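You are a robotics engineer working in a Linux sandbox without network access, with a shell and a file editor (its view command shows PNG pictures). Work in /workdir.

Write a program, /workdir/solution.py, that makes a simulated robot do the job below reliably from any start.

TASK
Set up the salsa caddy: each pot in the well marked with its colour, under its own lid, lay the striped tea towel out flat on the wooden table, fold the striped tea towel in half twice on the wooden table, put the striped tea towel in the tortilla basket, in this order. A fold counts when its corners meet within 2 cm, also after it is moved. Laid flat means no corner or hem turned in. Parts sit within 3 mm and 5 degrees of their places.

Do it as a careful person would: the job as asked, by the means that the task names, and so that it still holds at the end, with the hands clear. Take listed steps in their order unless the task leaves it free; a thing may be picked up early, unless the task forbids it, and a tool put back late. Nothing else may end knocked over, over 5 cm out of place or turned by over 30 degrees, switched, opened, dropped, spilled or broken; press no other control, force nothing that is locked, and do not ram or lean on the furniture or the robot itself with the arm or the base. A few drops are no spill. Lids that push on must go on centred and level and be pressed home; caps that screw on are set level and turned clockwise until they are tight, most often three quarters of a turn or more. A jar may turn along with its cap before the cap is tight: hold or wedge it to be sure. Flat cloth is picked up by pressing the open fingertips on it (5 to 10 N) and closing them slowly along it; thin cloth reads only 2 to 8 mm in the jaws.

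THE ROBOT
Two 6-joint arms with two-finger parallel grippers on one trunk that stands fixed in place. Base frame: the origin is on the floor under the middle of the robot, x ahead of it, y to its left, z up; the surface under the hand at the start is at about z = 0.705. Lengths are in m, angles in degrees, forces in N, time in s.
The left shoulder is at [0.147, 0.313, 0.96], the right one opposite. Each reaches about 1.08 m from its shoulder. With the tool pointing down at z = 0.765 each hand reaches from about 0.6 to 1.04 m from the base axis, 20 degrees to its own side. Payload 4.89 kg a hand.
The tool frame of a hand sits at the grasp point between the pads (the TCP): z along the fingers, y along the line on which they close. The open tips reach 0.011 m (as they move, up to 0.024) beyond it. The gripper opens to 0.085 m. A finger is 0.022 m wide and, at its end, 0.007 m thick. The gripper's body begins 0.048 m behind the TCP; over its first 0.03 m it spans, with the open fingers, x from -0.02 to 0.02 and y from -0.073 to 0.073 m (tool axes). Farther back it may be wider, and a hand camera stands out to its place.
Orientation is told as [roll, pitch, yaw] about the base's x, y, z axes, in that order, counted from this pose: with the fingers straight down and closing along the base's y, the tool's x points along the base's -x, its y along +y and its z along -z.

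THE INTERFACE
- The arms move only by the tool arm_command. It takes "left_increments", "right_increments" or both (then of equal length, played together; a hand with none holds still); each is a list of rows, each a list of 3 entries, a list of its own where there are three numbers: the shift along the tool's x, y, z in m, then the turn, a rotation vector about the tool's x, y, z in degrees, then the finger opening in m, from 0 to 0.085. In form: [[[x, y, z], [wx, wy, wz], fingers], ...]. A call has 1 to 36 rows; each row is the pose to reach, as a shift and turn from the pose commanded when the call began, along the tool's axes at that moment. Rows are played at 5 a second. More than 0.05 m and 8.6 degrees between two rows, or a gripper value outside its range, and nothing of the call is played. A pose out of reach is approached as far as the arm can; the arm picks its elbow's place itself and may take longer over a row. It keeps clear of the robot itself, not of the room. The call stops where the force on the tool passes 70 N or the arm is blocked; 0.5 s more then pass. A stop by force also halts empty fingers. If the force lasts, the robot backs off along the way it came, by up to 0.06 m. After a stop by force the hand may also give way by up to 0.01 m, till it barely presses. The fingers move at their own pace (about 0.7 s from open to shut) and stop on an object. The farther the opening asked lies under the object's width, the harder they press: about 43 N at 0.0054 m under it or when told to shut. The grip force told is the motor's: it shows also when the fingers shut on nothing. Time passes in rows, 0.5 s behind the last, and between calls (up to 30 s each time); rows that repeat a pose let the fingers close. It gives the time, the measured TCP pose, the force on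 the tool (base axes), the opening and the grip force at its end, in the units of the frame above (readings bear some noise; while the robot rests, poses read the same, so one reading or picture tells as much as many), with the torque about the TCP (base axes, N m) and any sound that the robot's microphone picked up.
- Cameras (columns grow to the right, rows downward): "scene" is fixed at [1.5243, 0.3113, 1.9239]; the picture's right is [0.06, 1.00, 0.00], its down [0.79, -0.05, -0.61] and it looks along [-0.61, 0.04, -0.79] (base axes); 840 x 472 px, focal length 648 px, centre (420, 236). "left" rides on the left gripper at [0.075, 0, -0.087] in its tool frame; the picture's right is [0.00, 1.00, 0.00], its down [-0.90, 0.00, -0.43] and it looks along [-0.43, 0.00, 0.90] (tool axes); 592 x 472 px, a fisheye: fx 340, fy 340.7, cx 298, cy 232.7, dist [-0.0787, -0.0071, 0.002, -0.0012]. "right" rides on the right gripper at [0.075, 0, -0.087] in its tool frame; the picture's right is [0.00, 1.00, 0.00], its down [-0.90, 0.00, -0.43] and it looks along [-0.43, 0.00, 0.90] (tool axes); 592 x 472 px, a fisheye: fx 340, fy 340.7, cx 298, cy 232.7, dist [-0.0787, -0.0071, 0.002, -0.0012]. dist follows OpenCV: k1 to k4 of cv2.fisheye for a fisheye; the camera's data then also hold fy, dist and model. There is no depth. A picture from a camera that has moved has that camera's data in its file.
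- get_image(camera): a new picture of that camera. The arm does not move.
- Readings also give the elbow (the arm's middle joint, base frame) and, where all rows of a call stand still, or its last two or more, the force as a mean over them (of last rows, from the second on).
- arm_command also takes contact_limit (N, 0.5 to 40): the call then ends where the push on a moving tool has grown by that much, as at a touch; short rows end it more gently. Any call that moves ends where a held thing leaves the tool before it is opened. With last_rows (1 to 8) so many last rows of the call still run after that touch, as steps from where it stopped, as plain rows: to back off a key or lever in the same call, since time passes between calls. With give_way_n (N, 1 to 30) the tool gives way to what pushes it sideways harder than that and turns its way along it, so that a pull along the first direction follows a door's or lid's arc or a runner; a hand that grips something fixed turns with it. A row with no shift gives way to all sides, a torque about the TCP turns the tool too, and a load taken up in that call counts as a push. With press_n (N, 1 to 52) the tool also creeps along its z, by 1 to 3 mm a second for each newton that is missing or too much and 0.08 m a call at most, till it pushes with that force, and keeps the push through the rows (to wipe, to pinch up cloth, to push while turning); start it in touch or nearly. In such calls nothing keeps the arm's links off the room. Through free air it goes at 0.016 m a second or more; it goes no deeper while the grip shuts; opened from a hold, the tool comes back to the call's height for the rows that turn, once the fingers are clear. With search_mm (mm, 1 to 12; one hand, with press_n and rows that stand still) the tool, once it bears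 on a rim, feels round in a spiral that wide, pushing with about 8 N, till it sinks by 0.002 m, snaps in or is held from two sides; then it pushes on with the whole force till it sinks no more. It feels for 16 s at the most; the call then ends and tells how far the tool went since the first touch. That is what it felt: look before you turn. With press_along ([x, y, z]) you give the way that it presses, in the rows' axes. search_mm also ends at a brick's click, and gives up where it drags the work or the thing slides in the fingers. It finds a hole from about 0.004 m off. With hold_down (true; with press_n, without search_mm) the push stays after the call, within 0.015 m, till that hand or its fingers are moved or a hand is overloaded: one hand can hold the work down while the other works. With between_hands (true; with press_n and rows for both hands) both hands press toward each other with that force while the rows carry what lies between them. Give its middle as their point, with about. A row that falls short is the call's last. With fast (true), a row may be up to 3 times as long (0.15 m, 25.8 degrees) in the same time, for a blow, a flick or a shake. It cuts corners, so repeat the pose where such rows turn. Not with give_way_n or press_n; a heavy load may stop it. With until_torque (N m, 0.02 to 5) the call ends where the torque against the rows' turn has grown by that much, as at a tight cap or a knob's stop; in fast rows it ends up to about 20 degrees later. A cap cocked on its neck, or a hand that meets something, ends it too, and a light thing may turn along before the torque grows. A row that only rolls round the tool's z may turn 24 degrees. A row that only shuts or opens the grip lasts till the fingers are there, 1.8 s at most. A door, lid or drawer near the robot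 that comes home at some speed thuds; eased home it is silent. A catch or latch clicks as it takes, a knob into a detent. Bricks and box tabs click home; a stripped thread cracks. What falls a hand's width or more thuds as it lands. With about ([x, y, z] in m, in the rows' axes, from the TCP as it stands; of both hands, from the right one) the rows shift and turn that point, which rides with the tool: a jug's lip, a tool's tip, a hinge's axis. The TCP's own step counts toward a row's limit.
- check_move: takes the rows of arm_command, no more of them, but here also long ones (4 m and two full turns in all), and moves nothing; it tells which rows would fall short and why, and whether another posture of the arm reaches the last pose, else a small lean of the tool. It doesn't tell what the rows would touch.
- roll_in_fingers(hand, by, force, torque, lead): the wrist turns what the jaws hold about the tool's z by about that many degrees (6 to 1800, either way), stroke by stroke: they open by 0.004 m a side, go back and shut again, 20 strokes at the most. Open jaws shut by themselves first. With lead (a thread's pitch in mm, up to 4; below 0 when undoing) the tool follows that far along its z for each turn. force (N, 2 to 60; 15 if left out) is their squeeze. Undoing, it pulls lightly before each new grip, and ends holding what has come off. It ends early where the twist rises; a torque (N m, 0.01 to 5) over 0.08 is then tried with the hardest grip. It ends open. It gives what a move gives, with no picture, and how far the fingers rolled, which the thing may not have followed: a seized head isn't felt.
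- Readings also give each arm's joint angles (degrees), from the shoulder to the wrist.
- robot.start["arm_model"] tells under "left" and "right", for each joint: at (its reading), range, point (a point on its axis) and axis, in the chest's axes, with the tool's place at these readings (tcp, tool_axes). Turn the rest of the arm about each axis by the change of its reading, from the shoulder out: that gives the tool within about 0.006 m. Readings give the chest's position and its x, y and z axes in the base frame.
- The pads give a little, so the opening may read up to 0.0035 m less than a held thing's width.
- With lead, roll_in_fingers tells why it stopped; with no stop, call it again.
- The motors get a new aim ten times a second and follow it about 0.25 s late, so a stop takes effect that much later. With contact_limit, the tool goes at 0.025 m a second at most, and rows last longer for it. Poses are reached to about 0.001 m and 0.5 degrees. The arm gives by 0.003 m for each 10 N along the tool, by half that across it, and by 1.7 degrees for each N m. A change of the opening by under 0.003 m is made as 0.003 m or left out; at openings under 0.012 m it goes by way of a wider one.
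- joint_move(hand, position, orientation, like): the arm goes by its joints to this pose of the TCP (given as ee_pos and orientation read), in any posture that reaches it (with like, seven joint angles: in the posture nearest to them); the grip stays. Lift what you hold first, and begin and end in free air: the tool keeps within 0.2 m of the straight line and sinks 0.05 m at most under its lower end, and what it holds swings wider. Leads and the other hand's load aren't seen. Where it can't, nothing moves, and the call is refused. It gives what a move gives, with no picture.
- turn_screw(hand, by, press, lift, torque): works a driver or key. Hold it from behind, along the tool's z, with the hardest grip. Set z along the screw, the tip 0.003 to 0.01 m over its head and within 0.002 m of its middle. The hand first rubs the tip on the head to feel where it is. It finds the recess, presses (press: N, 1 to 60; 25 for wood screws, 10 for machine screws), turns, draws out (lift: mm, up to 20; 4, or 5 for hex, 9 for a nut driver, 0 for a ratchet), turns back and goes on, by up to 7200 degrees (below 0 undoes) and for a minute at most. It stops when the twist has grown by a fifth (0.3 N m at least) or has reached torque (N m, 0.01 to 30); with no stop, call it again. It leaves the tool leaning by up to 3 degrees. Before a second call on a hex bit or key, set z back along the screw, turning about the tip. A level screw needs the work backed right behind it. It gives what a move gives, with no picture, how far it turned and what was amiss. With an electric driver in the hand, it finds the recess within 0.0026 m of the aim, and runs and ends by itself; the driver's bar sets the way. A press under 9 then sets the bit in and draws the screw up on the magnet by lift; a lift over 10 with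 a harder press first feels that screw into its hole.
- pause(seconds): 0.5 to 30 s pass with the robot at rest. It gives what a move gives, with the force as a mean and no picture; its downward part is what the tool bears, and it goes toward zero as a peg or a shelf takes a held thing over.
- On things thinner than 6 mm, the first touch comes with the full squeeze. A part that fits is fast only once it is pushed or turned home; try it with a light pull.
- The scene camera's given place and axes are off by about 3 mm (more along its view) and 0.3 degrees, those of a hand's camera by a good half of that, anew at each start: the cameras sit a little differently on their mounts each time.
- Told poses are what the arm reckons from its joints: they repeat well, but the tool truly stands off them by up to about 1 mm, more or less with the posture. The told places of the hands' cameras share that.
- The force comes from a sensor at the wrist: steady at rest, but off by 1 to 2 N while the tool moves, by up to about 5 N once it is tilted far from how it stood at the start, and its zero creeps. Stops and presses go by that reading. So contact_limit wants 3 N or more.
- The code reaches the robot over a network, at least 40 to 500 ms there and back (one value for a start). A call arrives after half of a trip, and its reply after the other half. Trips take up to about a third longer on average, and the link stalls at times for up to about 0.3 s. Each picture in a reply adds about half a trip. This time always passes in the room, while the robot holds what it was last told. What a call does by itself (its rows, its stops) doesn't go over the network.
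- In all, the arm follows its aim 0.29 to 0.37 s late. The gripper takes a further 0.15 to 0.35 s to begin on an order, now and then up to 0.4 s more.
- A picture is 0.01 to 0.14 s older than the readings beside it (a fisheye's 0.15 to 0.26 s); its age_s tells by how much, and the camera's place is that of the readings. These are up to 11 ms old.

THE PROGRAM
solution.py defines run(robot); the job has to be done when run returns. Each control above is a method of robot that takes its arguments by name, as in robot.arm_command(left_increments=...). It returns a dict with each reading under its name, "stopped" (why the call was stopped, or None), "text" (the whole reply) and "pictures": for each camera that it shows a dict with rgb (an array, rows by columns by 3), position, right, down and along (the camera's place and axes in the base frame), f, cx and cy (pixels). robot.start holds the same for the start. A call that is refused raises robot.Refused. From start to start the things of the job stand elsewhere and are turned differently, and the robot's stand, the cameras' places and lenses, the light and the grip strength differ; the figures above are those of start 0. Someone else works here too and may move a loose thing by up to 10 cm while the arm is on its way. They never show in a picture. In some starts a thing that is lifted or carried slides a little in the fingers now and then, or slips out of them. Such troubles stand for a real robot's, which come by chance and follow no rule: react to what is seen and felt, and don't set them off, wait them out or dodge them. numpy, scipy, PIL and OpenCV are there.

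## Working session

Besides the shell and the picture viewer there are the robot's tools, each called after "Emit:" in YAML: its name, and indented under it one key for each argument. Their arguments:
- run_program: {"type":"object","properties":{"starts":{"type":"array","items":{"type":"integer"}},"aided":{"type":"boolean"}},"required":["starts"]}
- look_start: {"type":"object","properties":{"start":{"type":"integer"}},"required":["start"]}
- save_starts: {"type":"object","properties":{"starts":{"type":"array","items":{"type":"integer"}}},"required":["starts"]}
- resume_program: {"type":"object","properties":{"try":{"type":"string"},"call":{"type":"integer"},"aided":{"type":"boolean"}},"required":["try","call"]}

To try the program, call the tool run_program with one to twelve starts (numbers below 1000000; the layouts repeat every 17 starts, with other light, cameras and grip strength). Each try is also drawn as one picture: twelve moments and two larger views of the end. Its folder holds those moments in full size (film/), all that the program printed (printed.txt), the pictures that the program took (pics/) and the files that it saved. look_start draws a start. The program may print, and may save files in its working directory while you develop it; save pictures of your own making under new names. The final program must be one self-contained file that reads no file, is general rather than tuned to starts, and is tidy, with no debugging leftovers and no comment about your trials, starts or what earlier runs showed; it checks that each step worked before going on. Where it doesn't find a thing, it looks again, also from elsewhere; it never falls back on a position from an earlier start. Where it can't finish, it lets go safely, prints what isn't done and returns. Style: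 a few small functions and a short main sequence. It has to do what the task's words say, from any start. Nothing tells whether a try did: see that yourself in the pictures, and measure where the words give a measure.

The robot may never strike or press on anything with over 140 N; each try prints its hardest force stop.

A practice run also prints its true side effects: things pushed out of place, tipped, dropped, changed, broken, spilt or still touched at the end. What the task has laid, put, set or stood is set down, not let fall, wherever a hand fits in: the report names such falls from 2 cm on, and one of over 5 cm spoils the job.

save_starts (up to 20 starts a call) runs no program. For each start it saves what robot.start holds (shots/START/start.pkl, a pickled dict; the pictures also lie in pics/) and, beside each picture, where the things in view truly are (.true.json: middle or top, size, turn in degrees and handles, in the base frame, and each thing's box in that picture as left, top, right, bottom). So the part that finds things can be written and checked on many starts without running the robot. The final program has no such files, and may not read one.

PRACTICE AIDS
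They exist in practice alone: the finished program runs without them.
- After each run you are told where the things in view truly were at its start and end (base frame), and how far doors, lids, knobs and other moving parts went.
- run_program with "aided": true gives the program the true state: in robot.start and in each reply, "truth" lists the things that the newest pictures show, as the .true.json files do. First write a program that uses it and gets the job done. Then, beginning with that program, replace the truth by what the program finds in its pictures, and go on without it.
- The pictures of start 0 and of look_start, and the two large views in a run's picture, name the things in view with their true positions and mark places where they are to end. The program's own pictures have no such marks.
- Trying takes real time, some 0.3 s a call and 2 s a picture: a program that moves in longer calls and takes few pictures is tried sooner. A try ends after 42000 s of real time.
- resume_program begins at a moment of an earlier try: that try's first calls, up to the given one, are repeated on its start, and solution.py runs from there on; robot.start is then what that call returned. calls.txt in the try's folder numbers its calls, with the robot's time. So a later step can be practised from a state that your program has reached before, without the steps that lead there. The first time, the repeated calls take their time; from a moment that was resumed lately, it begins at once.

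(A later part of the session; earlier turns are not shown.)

```bash
cd /workdir; for s in 138 139 140 142 143 144 145 146 147 148 149; do echo "== $s"; awk '/^#/{n=$1} /^(LOOK|DO|LOST|FOLDED|GAP|GRIP|TOP|AGAIN|REFUSED|ACCEPTED)|GAPS|WHITE|CORNERS/{print n, $0}' runs/089_start$s/log.txt | grep -v 'LOOK\|DO ' | cut -c1-130 ; done
```

```text
== 138
#203 GRIP 1 0.0029 0.0025
#212 FOLDED 1 [0.222, 0.32] 0.97
#212    GAPS [8, 5, 316, 314, 321, 309]
#212    WHITE [0.0, 1.0]
#220 TOP 0.0029 [0.4241, 0.218] [0.6269, 0.218]
#232 GRIP 2 0.0025 0.0029
#242 FOLDED 2 [0.162, 0.224] 0.95
#242    GAPS [14, 8, 7, 5, 15, 7]
#244    CORNERS [[0.0, 0.0], [0.004, -0.004], [0.004, 0.011], [0.004, 0.003]]
#244 GAP 0.015
#256 AGAIN 0.005 0.0022 0.0036
#261 FOLDED 3 ([0.165, 0.223], 0.95, [0.008, 0.008])
#261    GAPS [12, 6, 9, 6, 15, 5]
#263    CORNERS [[0.0, 0.0], [0.004, -0.008], [0.007, 0.007], [0.007, -0.001]]
#263 GAP 0.015
#271 ACCEPTED
#390 GRIP 1 0.0029 0.0029
#399 FOLDED 1 [0.221, 0.318] 0.97
#399    GAPS [23, 9, 314, 309, 308, 315]
#399    WHITE [0.063, -0.998]
#407 TOP 0.0025 [0.4332, 0.2066] [0.6341, 0.2213]
#419 GRIP 2 0.0025 0.0022
#421 LOST IN FOLD
#429 FOLDED 2 [0.183, 0.218] 0.79
#429    GAPS [65, 43, 30, 112, 70, 73]
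#429 LOST FOLD
== 139
#159 GRIP 1 0.0029 0.0029
#168 FOLDED 1 [0.223, 0.318] 0.98
#168    GAPS [4, 2, 315, 316, 316, 315]
#168    WHITE [-0.014, -1.0]
#176 TOP 0.0029 [0.5271, 0.1737] [0.7326, 0.1725]
#188 GRIP 2 0.0025 0.0043
#198 FOLDED 2 [0.168, 0.223] 0.92
#198    GAPS [22, 12, 5, 33, 12, 24]
#200    CORNERS [[0.0, 0.0], [0.016, -0.022], [0.025, -0.024], [0.025, -0.024]]
#200 GAP 0.034
#200 LOST FOLD
#249 GRIP 1 0.0029 0.0029
#258 FOLDED 1 [0.22, 0.32] 0.98
#258    GAPS [4, 11, 312, 318, 321, 309]
#258    WHITE [0.0, 1.0]
#266 TOP 0.0025 [0.5304, 0.1715] [0.7349, 0.17]
#278 GRIP 2 0.0022 0.0043
#288 FOLDED 2 [0.208, 0.278] 0.77
#288    GAPS [180, 160, 45, 27, 201, 137]
#288 LOST FOLD
#362 GRIP 1 0.0029 0.0029
#371 FOLDED 1 [0.222, 0.32] 0.97
#371    GAPS [4, 7, 314, 314, 313, 315]
#371    WHITE [-0.0, -1.0]
#379 TOP 0.0029 [0.5284, 0.171] [0.7309, 0.174]
#391 GRIP 2 0.0025 0.005
#401 FOLDED 2 [0.158, 0.228] 0.95
#401    GAPS [10, 11, 2, 19, 13, 12]
#403    CORNERS [[0.0, 0.0], [0.01, -0.012], [0.011, -0.006], [0.011, -0.009]]
#403 GAP 0.016
#415 AGAIN 0.005 0.0036 0.0032
#420 FOLDED 3 ([0.163, 0.222], 0.96, [0.01, 0.002])
#420    GAPS [7, 14, 1, 16, 14, 7]
#422    CORNERS [[0.0, 0.0], [0.002, -0.002], [0.013, 0.0], [0.013, -0.002]]
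#422 GAP 0.013
#430 ACCEPTED
== 140
#209 GRIP 1 0.0024 0.0027
#218 FOLDED 1 [0.223, 0.327] 0.97
#218    GAPS [16, 11, 316, 313, 326, 303]
#218    WHITE [0.023, -1.0]
#226 TOP 0.0027 [0.4766, 0.1767] [0.6787, 0.1732]
#238 GRIP 2 0.0027 0.0033
#248 FOLDED 2 [0.162, 0.228] 0.95
#248    GAPS [5, 5, 5, 10, 6, 10]
#250    CORNERS [[0.0, 0.0], [0.004, -0.004], [0.001, -0.006], [0.001, -0.006]]
#250 GAP 0.006
#262 AGAIN 0.005 0.0024 0.0036
#267 FOLDED 3 ([0.164, 0.224], 0.96, [0.011, 0.009])
#267    GAPS [5, 15, 3, 17, 16, 8]
#269    CORNERS [[0.0, 0.0], [0.014, -0.008], [0.013, -0.008], [0.013, -0.008]]
#269 GAP 0.016
#277 ACCEPTED
#372 GRIP 1 0.0027 0.0024
#381 FOLDED 1 [0.223, 0.323] 0.97
#381    GAPS [2, 15, 317, 318, 318, 316]
#381    WHITE [-0.084, 0.996]
#389 TOP 0.0039 [0.4847, 0.1504] [0.6854, 0.1678]
#395 GRIP 2 0.0039 0.0027
#405 FOLDED 2 [0.176, 0.234] 0.9
#405    GAPS [7, 14, 28, 19, 25, 24]
#405 LOST FOLD
== 142
#203 GRIP 1 0.0027 0.0027
#212 FOLDED 1 [0.225, 0.325] 0.97
#212    GAPS [8, 8, 315, 315, 323, 307]
#212    WHITE [0.007, 1.0]
#220 TOP 0.0027 [0.4219, 0.2226] [0.6244, 0.224]
#232 GRIP 2 0.002 0.004
#242 FOLDED 2 [0.165, 0.227] 0.97
#242    GAPS [10, 5, 6, 10, 11, 9]
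#244    CORNERS [[0.0, 0.0], [0.006, -0.008], [0.006, 0.014], [0.006, 0.002]]
#244 GAP 0.022
#244 LOST FOLD
#458 GRIP 1 0.0027 0.0027
== 143
#432 GRIP 1 0.0028 0.0028
#441 FOLDED 1 [0.224, 0.324] 0.96
#441    GAPS [15, 18, 302, 312, 318, 297]
#441    WHITE [-0.0, -1.0]
#449 TOP 0.0028 [0.4235, 0.2255] [0.6275, 0.225]
== 144
#177 GRIP 1 0.0027 0.0027
#186 FOLDED 1 [0.221, 0.317] 0.98
#186    GAPS [1, 4, 315, 314, 315, 314]
#186    WHITE [0.007, -1.0]
#194 TOP 0.0023 [0.3799, 0.1689] [0.5862, 0.1695]
#206 GRIP 2 0.0027 0.0046
#216 FOLDED 2 [0.167, 0.222] 0.93
#216    GAPS [18, 14, 3, 28, 13, 19]
#218    CORNERS [[0.0, 0.0], [0.012, -0.016], [0.021, -0.02], [0.021, -0.02]]
#218 GAP 0.029
#218 LOST FOLD
#356 GRIP 1 0.0023 0.0023
#365 FOLDED 1 [0.221, 0.32] 0.97
#365    GAPS [2, 6, 315, 318, 320, 313]
#365    WHITE [-0.011, 1.0]
#373 TOP 0.0027 [0.3801, 0.1643] [0.5881, 0.1654]
#385 GRIP 2 0.0027 0.0034
#395 FOLDED 2 [0.164, 0.228] 0.95
#395    GAPS [18, 6, 22, 8, 19, 13]
#397    CORNERS [[0.0, 0.0], [0.002, -0.002], [0.02, -0.002], [0.02, -0.002]]
#397 GAP 0.02
#397 LOST FOLD
== 145
#228 GRIP 1 0.0028 0.0028
#237 FOLDED 1 [0.222, 0.32] 0.97
#237    GAPS [4, 5, 316, 316, 320, 312]
#237    WHITE [-0.0, -1.0]
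#245 TOP 0.0028 [0.4769, 0.115] [0.6834, 0.113]
#257 GRIP 2 0.0028 0.0037
#267 FOLDED 2 [0.16, 0.22] 0.98
#267    GAPS [7, 10, 9, 11, 14, 7]
#269    CORNERS [[0.0, 0.0], [0.008, -0.006], [0.001, 0.008], [0.001, 0.002]]
#269 GAP 0.016
#281 AGAIN 0.005 0.0028 0.0037
#286 FOLDED 3 ([0.163, 0.224], 0.96, [0.008, 0.0])
#286    GAPS [6, 16, 4, 11, 12, 9]
#288    CORNERS [[0.0, 0.0], [0.014, -0.01], [0.015, -0.01], [0.015, -0.01]]
#288 GAP 0.018
#288 LOST FOLD
#392 GRIP 1 0.0028 0.0028
#401 FOLDED 1 [0.22, 0.322] 0.97
#401    GAPS [9, 7, 316, 315, 323, 308]
#401    WHITE [-0.0, -1.0]
#409 TOP 0.0028 [0.4784, 0.119] [0.6834, 0.112]
#421 GRIP 2 0.0028 0.0039
#431 FOLDED 2 [0.16, 0.224] 0.97
#431    GAPS [8, 4, 4, 10, 4, 11]
#433    CORNERS [[0.0, 0.0], [0.002, -0.002], [0.001, 0.003], [0.001, -0.002]]
#433 GAP 0.005
#445 AGAIN 0.005 0.0021 0.0037
#450 FOLDED 3 ([0.162, 0.227], 0.96, [0.01, 0.008])
#450    GAPS [8, 5, 2, 10, 5, 9]
#452    CORNERS [[0.0, 0.0], [0.002, -0.002], [0.003, 0.005], [0.003, 0.002]]
#452 GAP 0.007
#460 ACCEPTED
== 146
#229 GRIP 1 0.003 0.003
#238 FOLDED 1 [0.223, 0.32] 0.97
#238    GAPS [4, 3, 315, 315, 315, 315]
#238    WHITE [0.012, -1.0]
#246 TOP 0.003 [0.5275, 0.1214] [0.7295, 0.12]
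#258 GRIP 2 0.003 0.0037
#268 FOLDED 2 [0.16, 0.225] 0.96
#268    GAPS [4, 6, 4, 5, 5, 8]
#270    CORNERS [[0.0, 0.0], [0.002, -0.002], [0.001, 0.002], [0.001, -0.002]]
#270 GAP 0.004
#282 AGAIN 0.005 0.0 0.0037
#285 AGAIN 0.002 0.0 0.0037
#285 LOST FOLD
#316 LOST
== 147
#193 GRIP 1 0.0028 0.0028
#202 FOLDED 1 [0.22, 0.318] 0.97
#202    GAPS [9, 5, 316, 317, 313, 320]
#202    WHITE [0.07, -0.998]
#210 TOP 0.0028 [0.436, 0.1599] [0.6404, 0.178]
#222 GRIP 2 0.0028 0.0044
#232 FOLDED 2 [0.159, 0.226] 0.94
#232    GAPS [16, 16, 5, 32, 17, 18]
#234    CORNERS [[0.0, 0.0], [0.024, -0.026], [0.021, -0.026], [0.021, -0.026]]
#234 GAP 0.035
#234 LOST FOLD
#444 GRIP 1 0.0028 0.0028
== 148
#216 GRIP 1 0.0029 0.0029
#225 FOLDED 1 [0.221, 0.316] 0.98
#225    GAPS [2, 10, 305, 312, 312, 306]
#225    WHITE [-0.007, -1.0]
#233 TOP 0.0029 [0.4742, 0.1781] [0.6765, 0.1755]
#245 GRIP 2 0.0023 0.0049
#255 FOLDED 2 [0.168, 0.224] 0.9
#255    GAPS [24, 9, 14, 35, 15, 29]
#257    CORNERS [[0.0, 0.0], [0.026, -0.028], [0.025, -0.025], [0.025, -0.026]]
#257 GAP 0.038
#257 LOST FOLD
== 149
#219 GRIP 1 0.0029 0.0029
#228 FOLDED 1 [0.222, 0.322] 0.98
#228    GAPS [8, 3, 318, 315, 321, 312]
#228    WHITE [0.0, 1.0]
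#236 TOP 0.0023 [0.5274, 0.1645] [0.7314, 0.1665]
#248 GRIP 2 0.0029 0.0052
#258 FOLDED 2 [0.164, 0.226] 0.97
#258    GAPS [15, 7, 5, 11, 12, 12]
#260    CORNERS [[0.0, 0.0], [0.006, -0.012], [0.004, 0.002], [0.004, -0.005]]
#260 GAP 0.014
#272 AGAIN 0.005 0.0023 0.0035
#277 FOLDED 3 ([0.162, 0.222], 1.0, [0.009, 0.001])
#277    GAPS [14, 6, 5, 15, 12, 14]
#279    CORNERS [[0.0, 0.0], [0.004, -0.004], [0.006, -0.002], [0.006, -0.002]]
#279 GAP 0.006
#287 ACCEPTED
#417 GRIP 1 0.0029 0.0029
#426 FOLDED 1 [0.222, 0.324] 0.99
#426    GAPS [9, 5, 316, 315, 321, 310]
#426    WHITE [0.0, 1.0]
#434 TOP 0.0023 [0.5299, 0.164] [0.7354, 0.1675]
#446 GRIP 2 0.0029 0.0029
#456 FOLDED 2 [0.165, 0.225] 0.95
#456    GAPS [21, 7, 8, 12, 14, 14]
#458    CORNERS [[0.0, 0.0], [0.008, -0.018], [0.006, 0.0], [0.006, -0.009]]
#458 GAP 0.02
#458 LOST FOLD
```

```bash
cd /workdir; cat seq.py; python3 seq.py 089 138 139 140 142 143 144 145 146 147 148 149
```

```text
import sys,re
run=sys.argv[1]
for s in sys.argv[2:]:
    out=[]; op=None; n=0
    for l in open(f'runs/{run}_start{s}/log.txt'):
        m=re.match(r'#(\d+)',l); n=int(m[1]) if m else n
        if 'TOWEL' in l: op=l.split('open ')[1].split()[0]
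        if l.startswith('LOOK'): out.append(f"| #{n} {op} u{float(l.split()[2][:-1]):.1f}")
        elif l.startswith('DO'): out.append(''.join(l.split()[1:]))
        elif 'SPAN' in l: out.append(l.split()[1][1:4])
        elif l.startswith('FOLDED'): out.append('F'+l.split()[1][5:8])
        elif 'GAPS' in l: out.append(l.strip()[5:].replace(' ',''))
        elif l.startswith(('LOST',)): out.append(l.strip())
    print(s,' '.join(out))
138 | #118 0.18 u22.1 open .35 .34 | #169 0.61 u11.3 hem1.0 .33 | #183 0.96 u1.8 hem-1.0 .34 | #197 0.98 u0.6 F [8,5,316,314,321,309] F [14,8,7,5,15,7] F [12,6,9,6,15,5] | #294 0.26 u21.3 open .32 .44 | #337 0.58 u22.7 hem1.0 .29 | #351 0.98 u1.4 hem1.0 .34 | #365 0.98 u1.1 hem1.0 .34 | #379 0.98 u1.1 stroke1 | #384 0.98 u0.8 F [23,9,314,309,308,315] LOST IN FOLD F [65,43,30,112,70,73] LOST FOLD | #433 0.23 u21.8 open
139 | #114 0.22 u21.9 open .44 | #139 0.57 u16.1 hem1.0 .34 | #153 0.99 u1.0 F [4,2,315,316,316,315] F [22,12,5,33,12,24] LOST FOLD | #204 0.27 u21.3 open .44 | #229 0.55 u552.5 hem1.0 .34 | #243 0.99 u0.8 F [4,11,312,318,321,309] F [180,160,45,27,201,137] LOST FOLD | #292 0.35 u19.2 open .43 | #317 0.39 u17.6 open .39 | #342 0.75 u10.1 hem1.0 .34 | #356 0.98 u1.0 F [4,7,314,314,313,315] F [10,11,2,19,13,12] F [7,14,1,16,14,7]
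140 | #126 0.21 u22.5 open .37 .42 | #164 0.53 u13.3 open .41 | #189 0.55 u12.7 hem1.0 .34 | #203 0.97 u0.8 F [16,11,316,313,326,303] F [5,5,5,10,6,10] F [5,15,3,17,16,8] | #300 0.27 u20.7 open .37 .39 | #338 0.59 u16.6 hem1.0 .34 | #352 0.79 u7.0 hem-1.0 .34 | #366 0.98 u0.7 F [2,15,317,318,318,316] F [7,14,28,19,25,24] LOST FOLD | #409 0.27 u20.8 open .44 | #434 0.57 u208.1 hem1.0 .33 | #448 0.93 u1.6 hem1.0 .33 | #462 0.97 u2.5 hem1.0 .33
142 | #126 0.2 u22.1 open .21 .40 | #169 0.42 u16.2 hem1.0 .33 | #183 0.55 u12.4 hem-1.0 .34 | #197 0.99 u0.8 F [8,8,315,315,323,307] F [10,5,6,10,11,9] LOST FOLD | #248 0.26 u21.0 open .44 | #273 0.58 u45.2 hem1.0 .31 | #287 0.83 u8.4 hem-1.0 .34 | #301 0.93 u2.7 hem1.0 .31 | #315 0.93 u5.4 hem-1.0 .34 | #329 0.93 u2.9 hem1.0 .31 | #343 0.94 u5.5 hem1.0 .28 | #357 0.89 u6.0 hem-1.0 .34 | #371 0.94 u3.2 hem1.0 .31 | #385 0.94 u1.7 open .44 | #410 0.53 u13.3 hem1.0 .33 | #424 0.98 u1.0 hem1.0 .34 | #438 0.95 u1.0 hem1.0 .34 | #452 0.96 u0.7
143 | #112 0.21 u22.4 open .43 | #137 0.42 u17.7 open .4 | #162 0.53 u13.1 hem-1.0 .25 | #176 0.51 u17.2 open .37 .35 | #214 0.66 u13.4 hem1.0 .25 | #228 0.82 u7.5 hem-1.0 .34 | #242 0.94 u2.6 hem-1.0 .34 | #256 0.95 u2.2 hem-1.0 .34 | #270 0.93 u2.0 hem-1.0 .34 | #284 0.96 u2.2 hem-1.0 .34 | #298 0.92 u2.7 hem-1.0 .34 | #312 0.96 u2.4 hem-1.0 .34 | #326 0.94 u2.3 open .44 | #351 0.57 u12.1 hem1.0 .30 | #365 0.8 u5.8 hem-1.0 .31 | #379 0.94 u2.1 hem1.0 .34 | #393 0.98 u1.2 stroke1 | #398 0.98 u1.4 hem1.0 .34 | #412 0.98 u1.4 hem-1.0 .34 | #426 0.98 u1.0 F [15,18,302,312,318,297]
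144 | #114 0.2 u23.1 open .35 .43 | #157 0.64 u11.0 hem1.0 .34 | #171 1.0 u0.8 F [1,4,315,314,315,314] F [18,14,3,28,13,19] LOST FOLD | #222 0.26 u21.5 open .44 | #247 0.52 u35.1 hem1.0 .34 | #261 0.96 u1.9 hem1.0 .33 | #275 0.99 u2.1 hem-1.0 .34 | #289 0.98 u1.3 hem-1.0 .34 | #303 0.98 u1.3 hem-1.0 .34 | #317 1.0 u1.0 hem-1.0 .34 | #331 0.98 u1.2 stroke1 | #336 0.98 u1.1 hem1.0 .34 | #350 1.0 u0.8 F [2,6,315,318,320,313] F [18,6,22,8,19,13] LOST FOLD | #401 0.27 u21.0 open .44 | #426 0.52 u13.9 hem1.0 .21 | #440 0.62 u11.1 hem-1.0
145 | #132 0.24 u21.0 open .33 .43 | #175 0.56 u28.5 hem1.0 .35 | #189 0.92 u3.0 hem1.0 .34 | #203 0.94 u4.4 hem-1.0 .34 | #217 0.99 u1.1 stroke1 | #222 1.0 u0.7 F [4,5,316,316,320,312] F [7,10,9,11,14,7] F [6,16,4,11,12,9] LOST FOLD | #315 0.21 u22.2 open .20 .37 | #358 0.5 u14.7 hem1.0 .34 | #372 0.97 u1.1 hem1.0 .34 | #386 0.97 u0.7 F [9,7,316,315,323,308] F [8,4,4,10,4,11] F [8,5,2,10,5,9]
146 | #138 0.21 u22.7 open .34 .44 | #181 0.58 u11.9 hem1.0 .34 | #195 0.98 u1.6 hem-1.0 .34 | #209 0.95 u1.6 hem1.0 .34 | #223 0.98 u0.8 F [4,3,315,315,315,315] F [4,6,4,5,5,8] LOST FOLD | #299 0.13 u24.8 open LOST | #322 0.13 u25.1 open .17 .24 | #370 0.48 u14.6 hem1.0 .34 | #384 0.97 u1.7 hem1.0 .33 | #398 0.96 u3.5 hem-1.0 .34 | #412 0.97 u2.5 stroke1 | #417 0.98 u1.8 hem-1.0 .34 | #431 0.98 u1.9 hem1.0 .33
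147 | #135 0.22 u22.1 open .35 .42 | #173 0.6 u33.9 hem1.0 .34 | #187 0.99 u0.6 F [9,5,316,317,313,320] F [16,16,5,32,17,18] LOST FOLD | #238 0.27 u21.5 open .19 .21 | #286 0.32 u19.8 open .35 .39 | #324 0.52 u16.6 open .44 | #349 0.49 u14.7 hem1.0 .33 | #363 0.86 u5.4 hem-1.0 .33 | #377 0.96 u2.4 hem1.0 .33 | #391 0.98 u1.4 hem1.0 .33 | #405 0.97 u2.8 hem1.0 .31 | #419 0.95 u2.4 hem1.0 .3 | #433 0.96 u2.5 stroke1 | #438 0.98 u0.9
148 | #111 0.19 u23.1 open .34 .41 | #149 0.53 u13.6 hem1.0 .30 | #163 0.77 u9.6 hem-1.0 .34 | #177 0.96 u1.0 hem1.0 .34 | #191 0.99 u1.4 stroke1 | #196 0.99 u1.5 hem1.0 .34 | #210 0.99 u0.9 F [2,10,305,312,312,306] F [24,9,14,35,15,29] LOST FOLD | #261 0.26 u21.4 open .44 | #286 0.57 u12.7 hem1.0 .34 | #300 1.0 u1.6 hem-1.0 .34 | #314 0.98 u1.5 hem-1.0 .34 | #328 0.99 u1.3 stroke1 | #333 1.0 u1.4 hem-1.0 .34 | #347 1.0 u2.1 hem1.0 .34 | #361 0.99 u1.5 stroke1 | #366 0.99 u1.8 hem-1.0 .34 | #380 0.99 u1.5 open .40 | #405 0.58 u11.9 hem1.0 .28 | #419 0.93 u3.6 hem-1.0 .34 | #433 0.97 u1.5 hem1.0 .34 | #447 0.98 u1.9 stroke1 | #452 0.98 u1.9 hem-1.0 .33
149 | #128 0.21 u22.7 open .36 .39 | #171 0.54 u13.2 hem1.0 .29 | #185 0.78 u7.3 hem1.0 .31 | #199 0.95 u1.4 hem-1.0 .34 | #213 0.99 u0.8 F [8,3,318,315,321,312] F [15,7,5,11,12,12] F [14,6,5,15,12,14] | #310 0.26 u20.4 open .26 .33 | #358 0.52 u15.7 open .44 | #383 0.56 u17.6 hem1.0 .33 | #397 0.94 u2.0 hem-1.0 .34 | #411 0.99 u0.8 F [9,5,316,315,321,310] F [21,7,8,12,14,14] LOST FOLD | #462 0.26 u21.2 open .44
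```

```bash
cd /workdir; cat t37.py t54.py; python3 t37.py 089
```

```text
import sys,glob,re,json,numpy as np
run=sys.argv[1]
def vec(c,order): return ' '.join(str(np.round(1000*(c[k]-c[order[0]])[:2]).astype(int).tolist()).replace(' ','') for k in order[1:])
for d in sorted(glob.glob(f'runs/{run}_start*')):
    last=None; n=0; out=''; order=None; L=open(d+'/log.txt').read().split('\n')
    for i,l in enumerate(L):
        if 'TOWEL' in l: last=np.array(json.loads(re.search(r'(\[\[.*\]\])',l)[1])); top=l.split()[-1]
        if l.startswith('#'): n=int(re.match(r'#(\d+)',l)[1])
        if l.startswith('FOLDED 1'):
            c=last; pairs=[]
            for a,b in ((0,1),(2,3)):
                t,b=(a,b) if c[a,2]>c[b,2] else (b,a); pairs.append((c[b,1],t,b))
            pairs.sort(); (_,tr,br),(_,tl,bl)=pairs
            print(out); out=f"{d[-2:]}#{n} F1 {vec(c,[br,tr])}{vec(c,[bl,tl])}"
        if l.startswith('TOP'): out+=' top'+l.split()[1][3:]
        if l.startswith('GRIP 2'): out+=' g'+','.join(w[3:] for w in l.split()[2:])
        if l.startswith('FOLDED 2') or l.startswith('FOLDED 3'):
            order=[tr,br,bl,tl] if last[tr,2]<last[tl,2] else [tl,bl,br,tr]
            out+=f" F{l[7]}#{n} {vec(last,order)} h{top[3:]} "+l[9:].replace(' ','').replace('0.','.')
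        if "'contact_limit': 6" in l and ' l ' in l:
            w=[re.search(r'w=(\S+)',x)[1] for x in L[i+1:i+6] if x.startswith('#') and 'w=' in x][:2]; out+=' stow'+','.join(x[3:] for x in w)
    print(out,end='')
exec(open('t50.py').read().split("def cases")[0])
run=sys.argv[1]; ims=[]
for a in sys.argv[2:]:
    s,*ns=a.split(':'); E=events(run,s); d=f'runs/{run}_start{s}'; g=colour_gains(load(f'{d}/pics/000_left.png'))
    for n in map(int,ns):
        i=[k for k,(l,p,m) in enumerate(E) if p and m==n][0]; pic=balanced(load(E[i][1]),g)
        x,y,_=pic['position']; G=Grid((x-.13,x+.3),(y-.29,y+.29),.002); F=Grid((x-.13,x+.3),(y-.29,y+.29),.0016)
        im=sample(pic,F.points(TABLE+.002))[0][...,::-1].clip(0,255).astype(np.uint8).copy()
        U=lambda p: tuple(int(v) for v in ((np.asarray(p)[:2]-F.origin)/F.cell)[::-1])
        T=[t for t in truth(run,s,n) if 'towel' in t['name']]
        if T:
            for k,c in enumerate(T[0]['own_corners']): cv2.circle(im,U(c),3,(0,160,0),-1); cv2.putText(im,str(k),U(np.add(c,.004)),0,.4,(0,110,0))
        seen=0
        for l,p,m in E[i+1:]:
            if l.startswith('LOOK') and seen: break
            seen|=l.startswith('LOOK')
            if "'contact_limit': 4" in l: cv2.circle(im,U(pos(l)),5,(255,0,0),2)
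            if 'SPAN' in l or 'GRIP' in l: break
        cv2.putText(im,f'{s}#{n}',(2,14),0,.5,(0,0,0)); ims.append(im[:265,:360])
ims+=[0*ims[0]]*(-len(ims)%4); cv2.imwrite('viz/a.png',np.vstack([np.hstack(ims[i:i+4]) for i in range(0,len(ims),4)]))
 stow536,536 stow54,54 stow54,54 stow068,504 stow158,158 stow158,158 stow158,158
38#212 F1 [1,-5][2,-7] top029 g025,029 F2#242 [-2,-8] [-2,-15] [0,-2] h31 [.162,.224].95 stow446,036 F3#261 [-2,-6] [-5,-14] [-2,-3] h4 ([.165,.223],.95,[.008,.008])
38#399 F1 [21,1][2,-6] top025 g025,022 F2#429 [3,-43] [21,-67] [-26,-107] h57 [.183,.218].79 stow54,54 stow54,54 stow54,54 stow158,158 stow155,155 stow158,158
39#168 F1 [-3,0][0,1] top029 g025,043 F2#198 [15,-16] [13,-20] [25,-21] h26 [.168,.223].92
39#258 F1 [-7,9][1,3] top025 g022,043 F2#288 [-69,140] [-68,118] [32,-31] h34 [.208,.278].77
39#371 F1 [0,-1][1,-1] top029 g025,05 F2#401 [2,-10] [3,-11] [11,-11] h27 [.158,.228].95 stow446,032 F3#420 [-2,-6] [-3,-6] [9,-8] h25 ([.163,.222],.96,[.01,.002]) stow537,537 stow48,849 stow537,537 stow54,54 stow159,159 stow159,159 stow159,159
40#218 F1 [-8,13][1,10] top027 g027,033 F2#248 [-1,-4] [-2,-8] [-5,-5] h3 [.162,.228].95 stow453,036 F3#267 [-4,-3] [-5,-4] [7,-9] h28 ([.164,.224],.96,[.011,.009])
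40#381 F1 [-15,-3][1,0] top039 g039,027 F2#405 [-12,8] [-15,-20] [-10,-16] h33 [.176,.234].9 stow54,54 stow54,54 stow54,54 stow161,161 stow156,072 stow149,108 stow54,54 stow484,853 stow54,54 stow536,536 stow54,54 stow159,159 stow159,159 stow159,159
42#212 F1 [0,-8][-2,-8] top027 g02,04 F2#242 [-1,-4] [-3,-9] [-5,0] h29 [.165,.227].97 stow539,539 stow536,536 stow536,536 stow161,161 stow155,155 stow155,155
43#441 F1 [0,5][-5,15] top028 stow54,54 stow54,54 stow536,536 stow16,16 stow16,16 stow16,16
44#186 F1 [-1,1][2,0] top023 g027,046 F2#216 [10,-15] [8,-17] [21,-18] h23 [.167,.222].93
44#365 F1 [-4,5][0,2] top027 g027,034 F2#395 [-1,-6] [-1,-10] [15,-16] h31 [.164,.228].95 stow541,541 stow536,536 stow541,541 stow085,499 stow161,161 stow156,156 stow156,156
45#237 F1 [-1,4][2,4] top028 g028,037 F2#267 [2,-7] [-6,-3] [-5,0] h25 [.16,.22].98 stow449,037 F3#286 [-5,-3] [-9,-1] [4,-6] h25 ([.163,.224],.96,[.008,.0])
45#401 F1 [-4,8][-1,7] top028 g028,039 F2#431 [-1,-8] [-1,-11] [-3,-8] h25 [.16,.224].97 stow449,037 F3#450 [-3,-7] [-4,-8] [-2,-7] h3 ([.162,.227],.96,[.01,.008]) stow536,536 stow54,54 stow54,54 stow159,159 stow159,159 stow163,163
46#238 F1 [-3,0][2,0] top03 g03,037 F2#268 [1,-4] [-1,-7] [0,-1] h28 [.16,.225].96 stow448,037 stow541,541 stow541,541 stow541,541 stow161,161 stow161,161 stow161,161
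47#202 F1 [8,-4][1,-3] top028 g028,044 F2#232 [9,-13] [7,-17] [22,-22] h26 [.159,.226].94 stow536,536 stow54,54 stow536,536 stow16,16 stow16,16 stow16,16
48#225 F1 [2,-1][-3,6] top029 g023,049 F2#255 [14,-20] [21,-17] [25,-24] h26 [.168,.224].9 stow853,853 stow539,539 stow536,536 stow539,539 stow539,539 stow159,159 stow159,159 stow159,159
49#228 F1 [0,-3][2,-6] top023 g029,052 F2#258 [-2,-6] [-3,-11] [-6,3] h24 [.164,.226].97 stow455,035 F3#277 [-5,-4] [-9,-7] [-10,6] h28 ([.162,.222],1.0,[.009,.001])
49#426 F1 [-1,-5][2,-6] top023 g029,029 F2#456 [-1,-6] [0,-14] [-7,5] h31 [.165,.225].95
```

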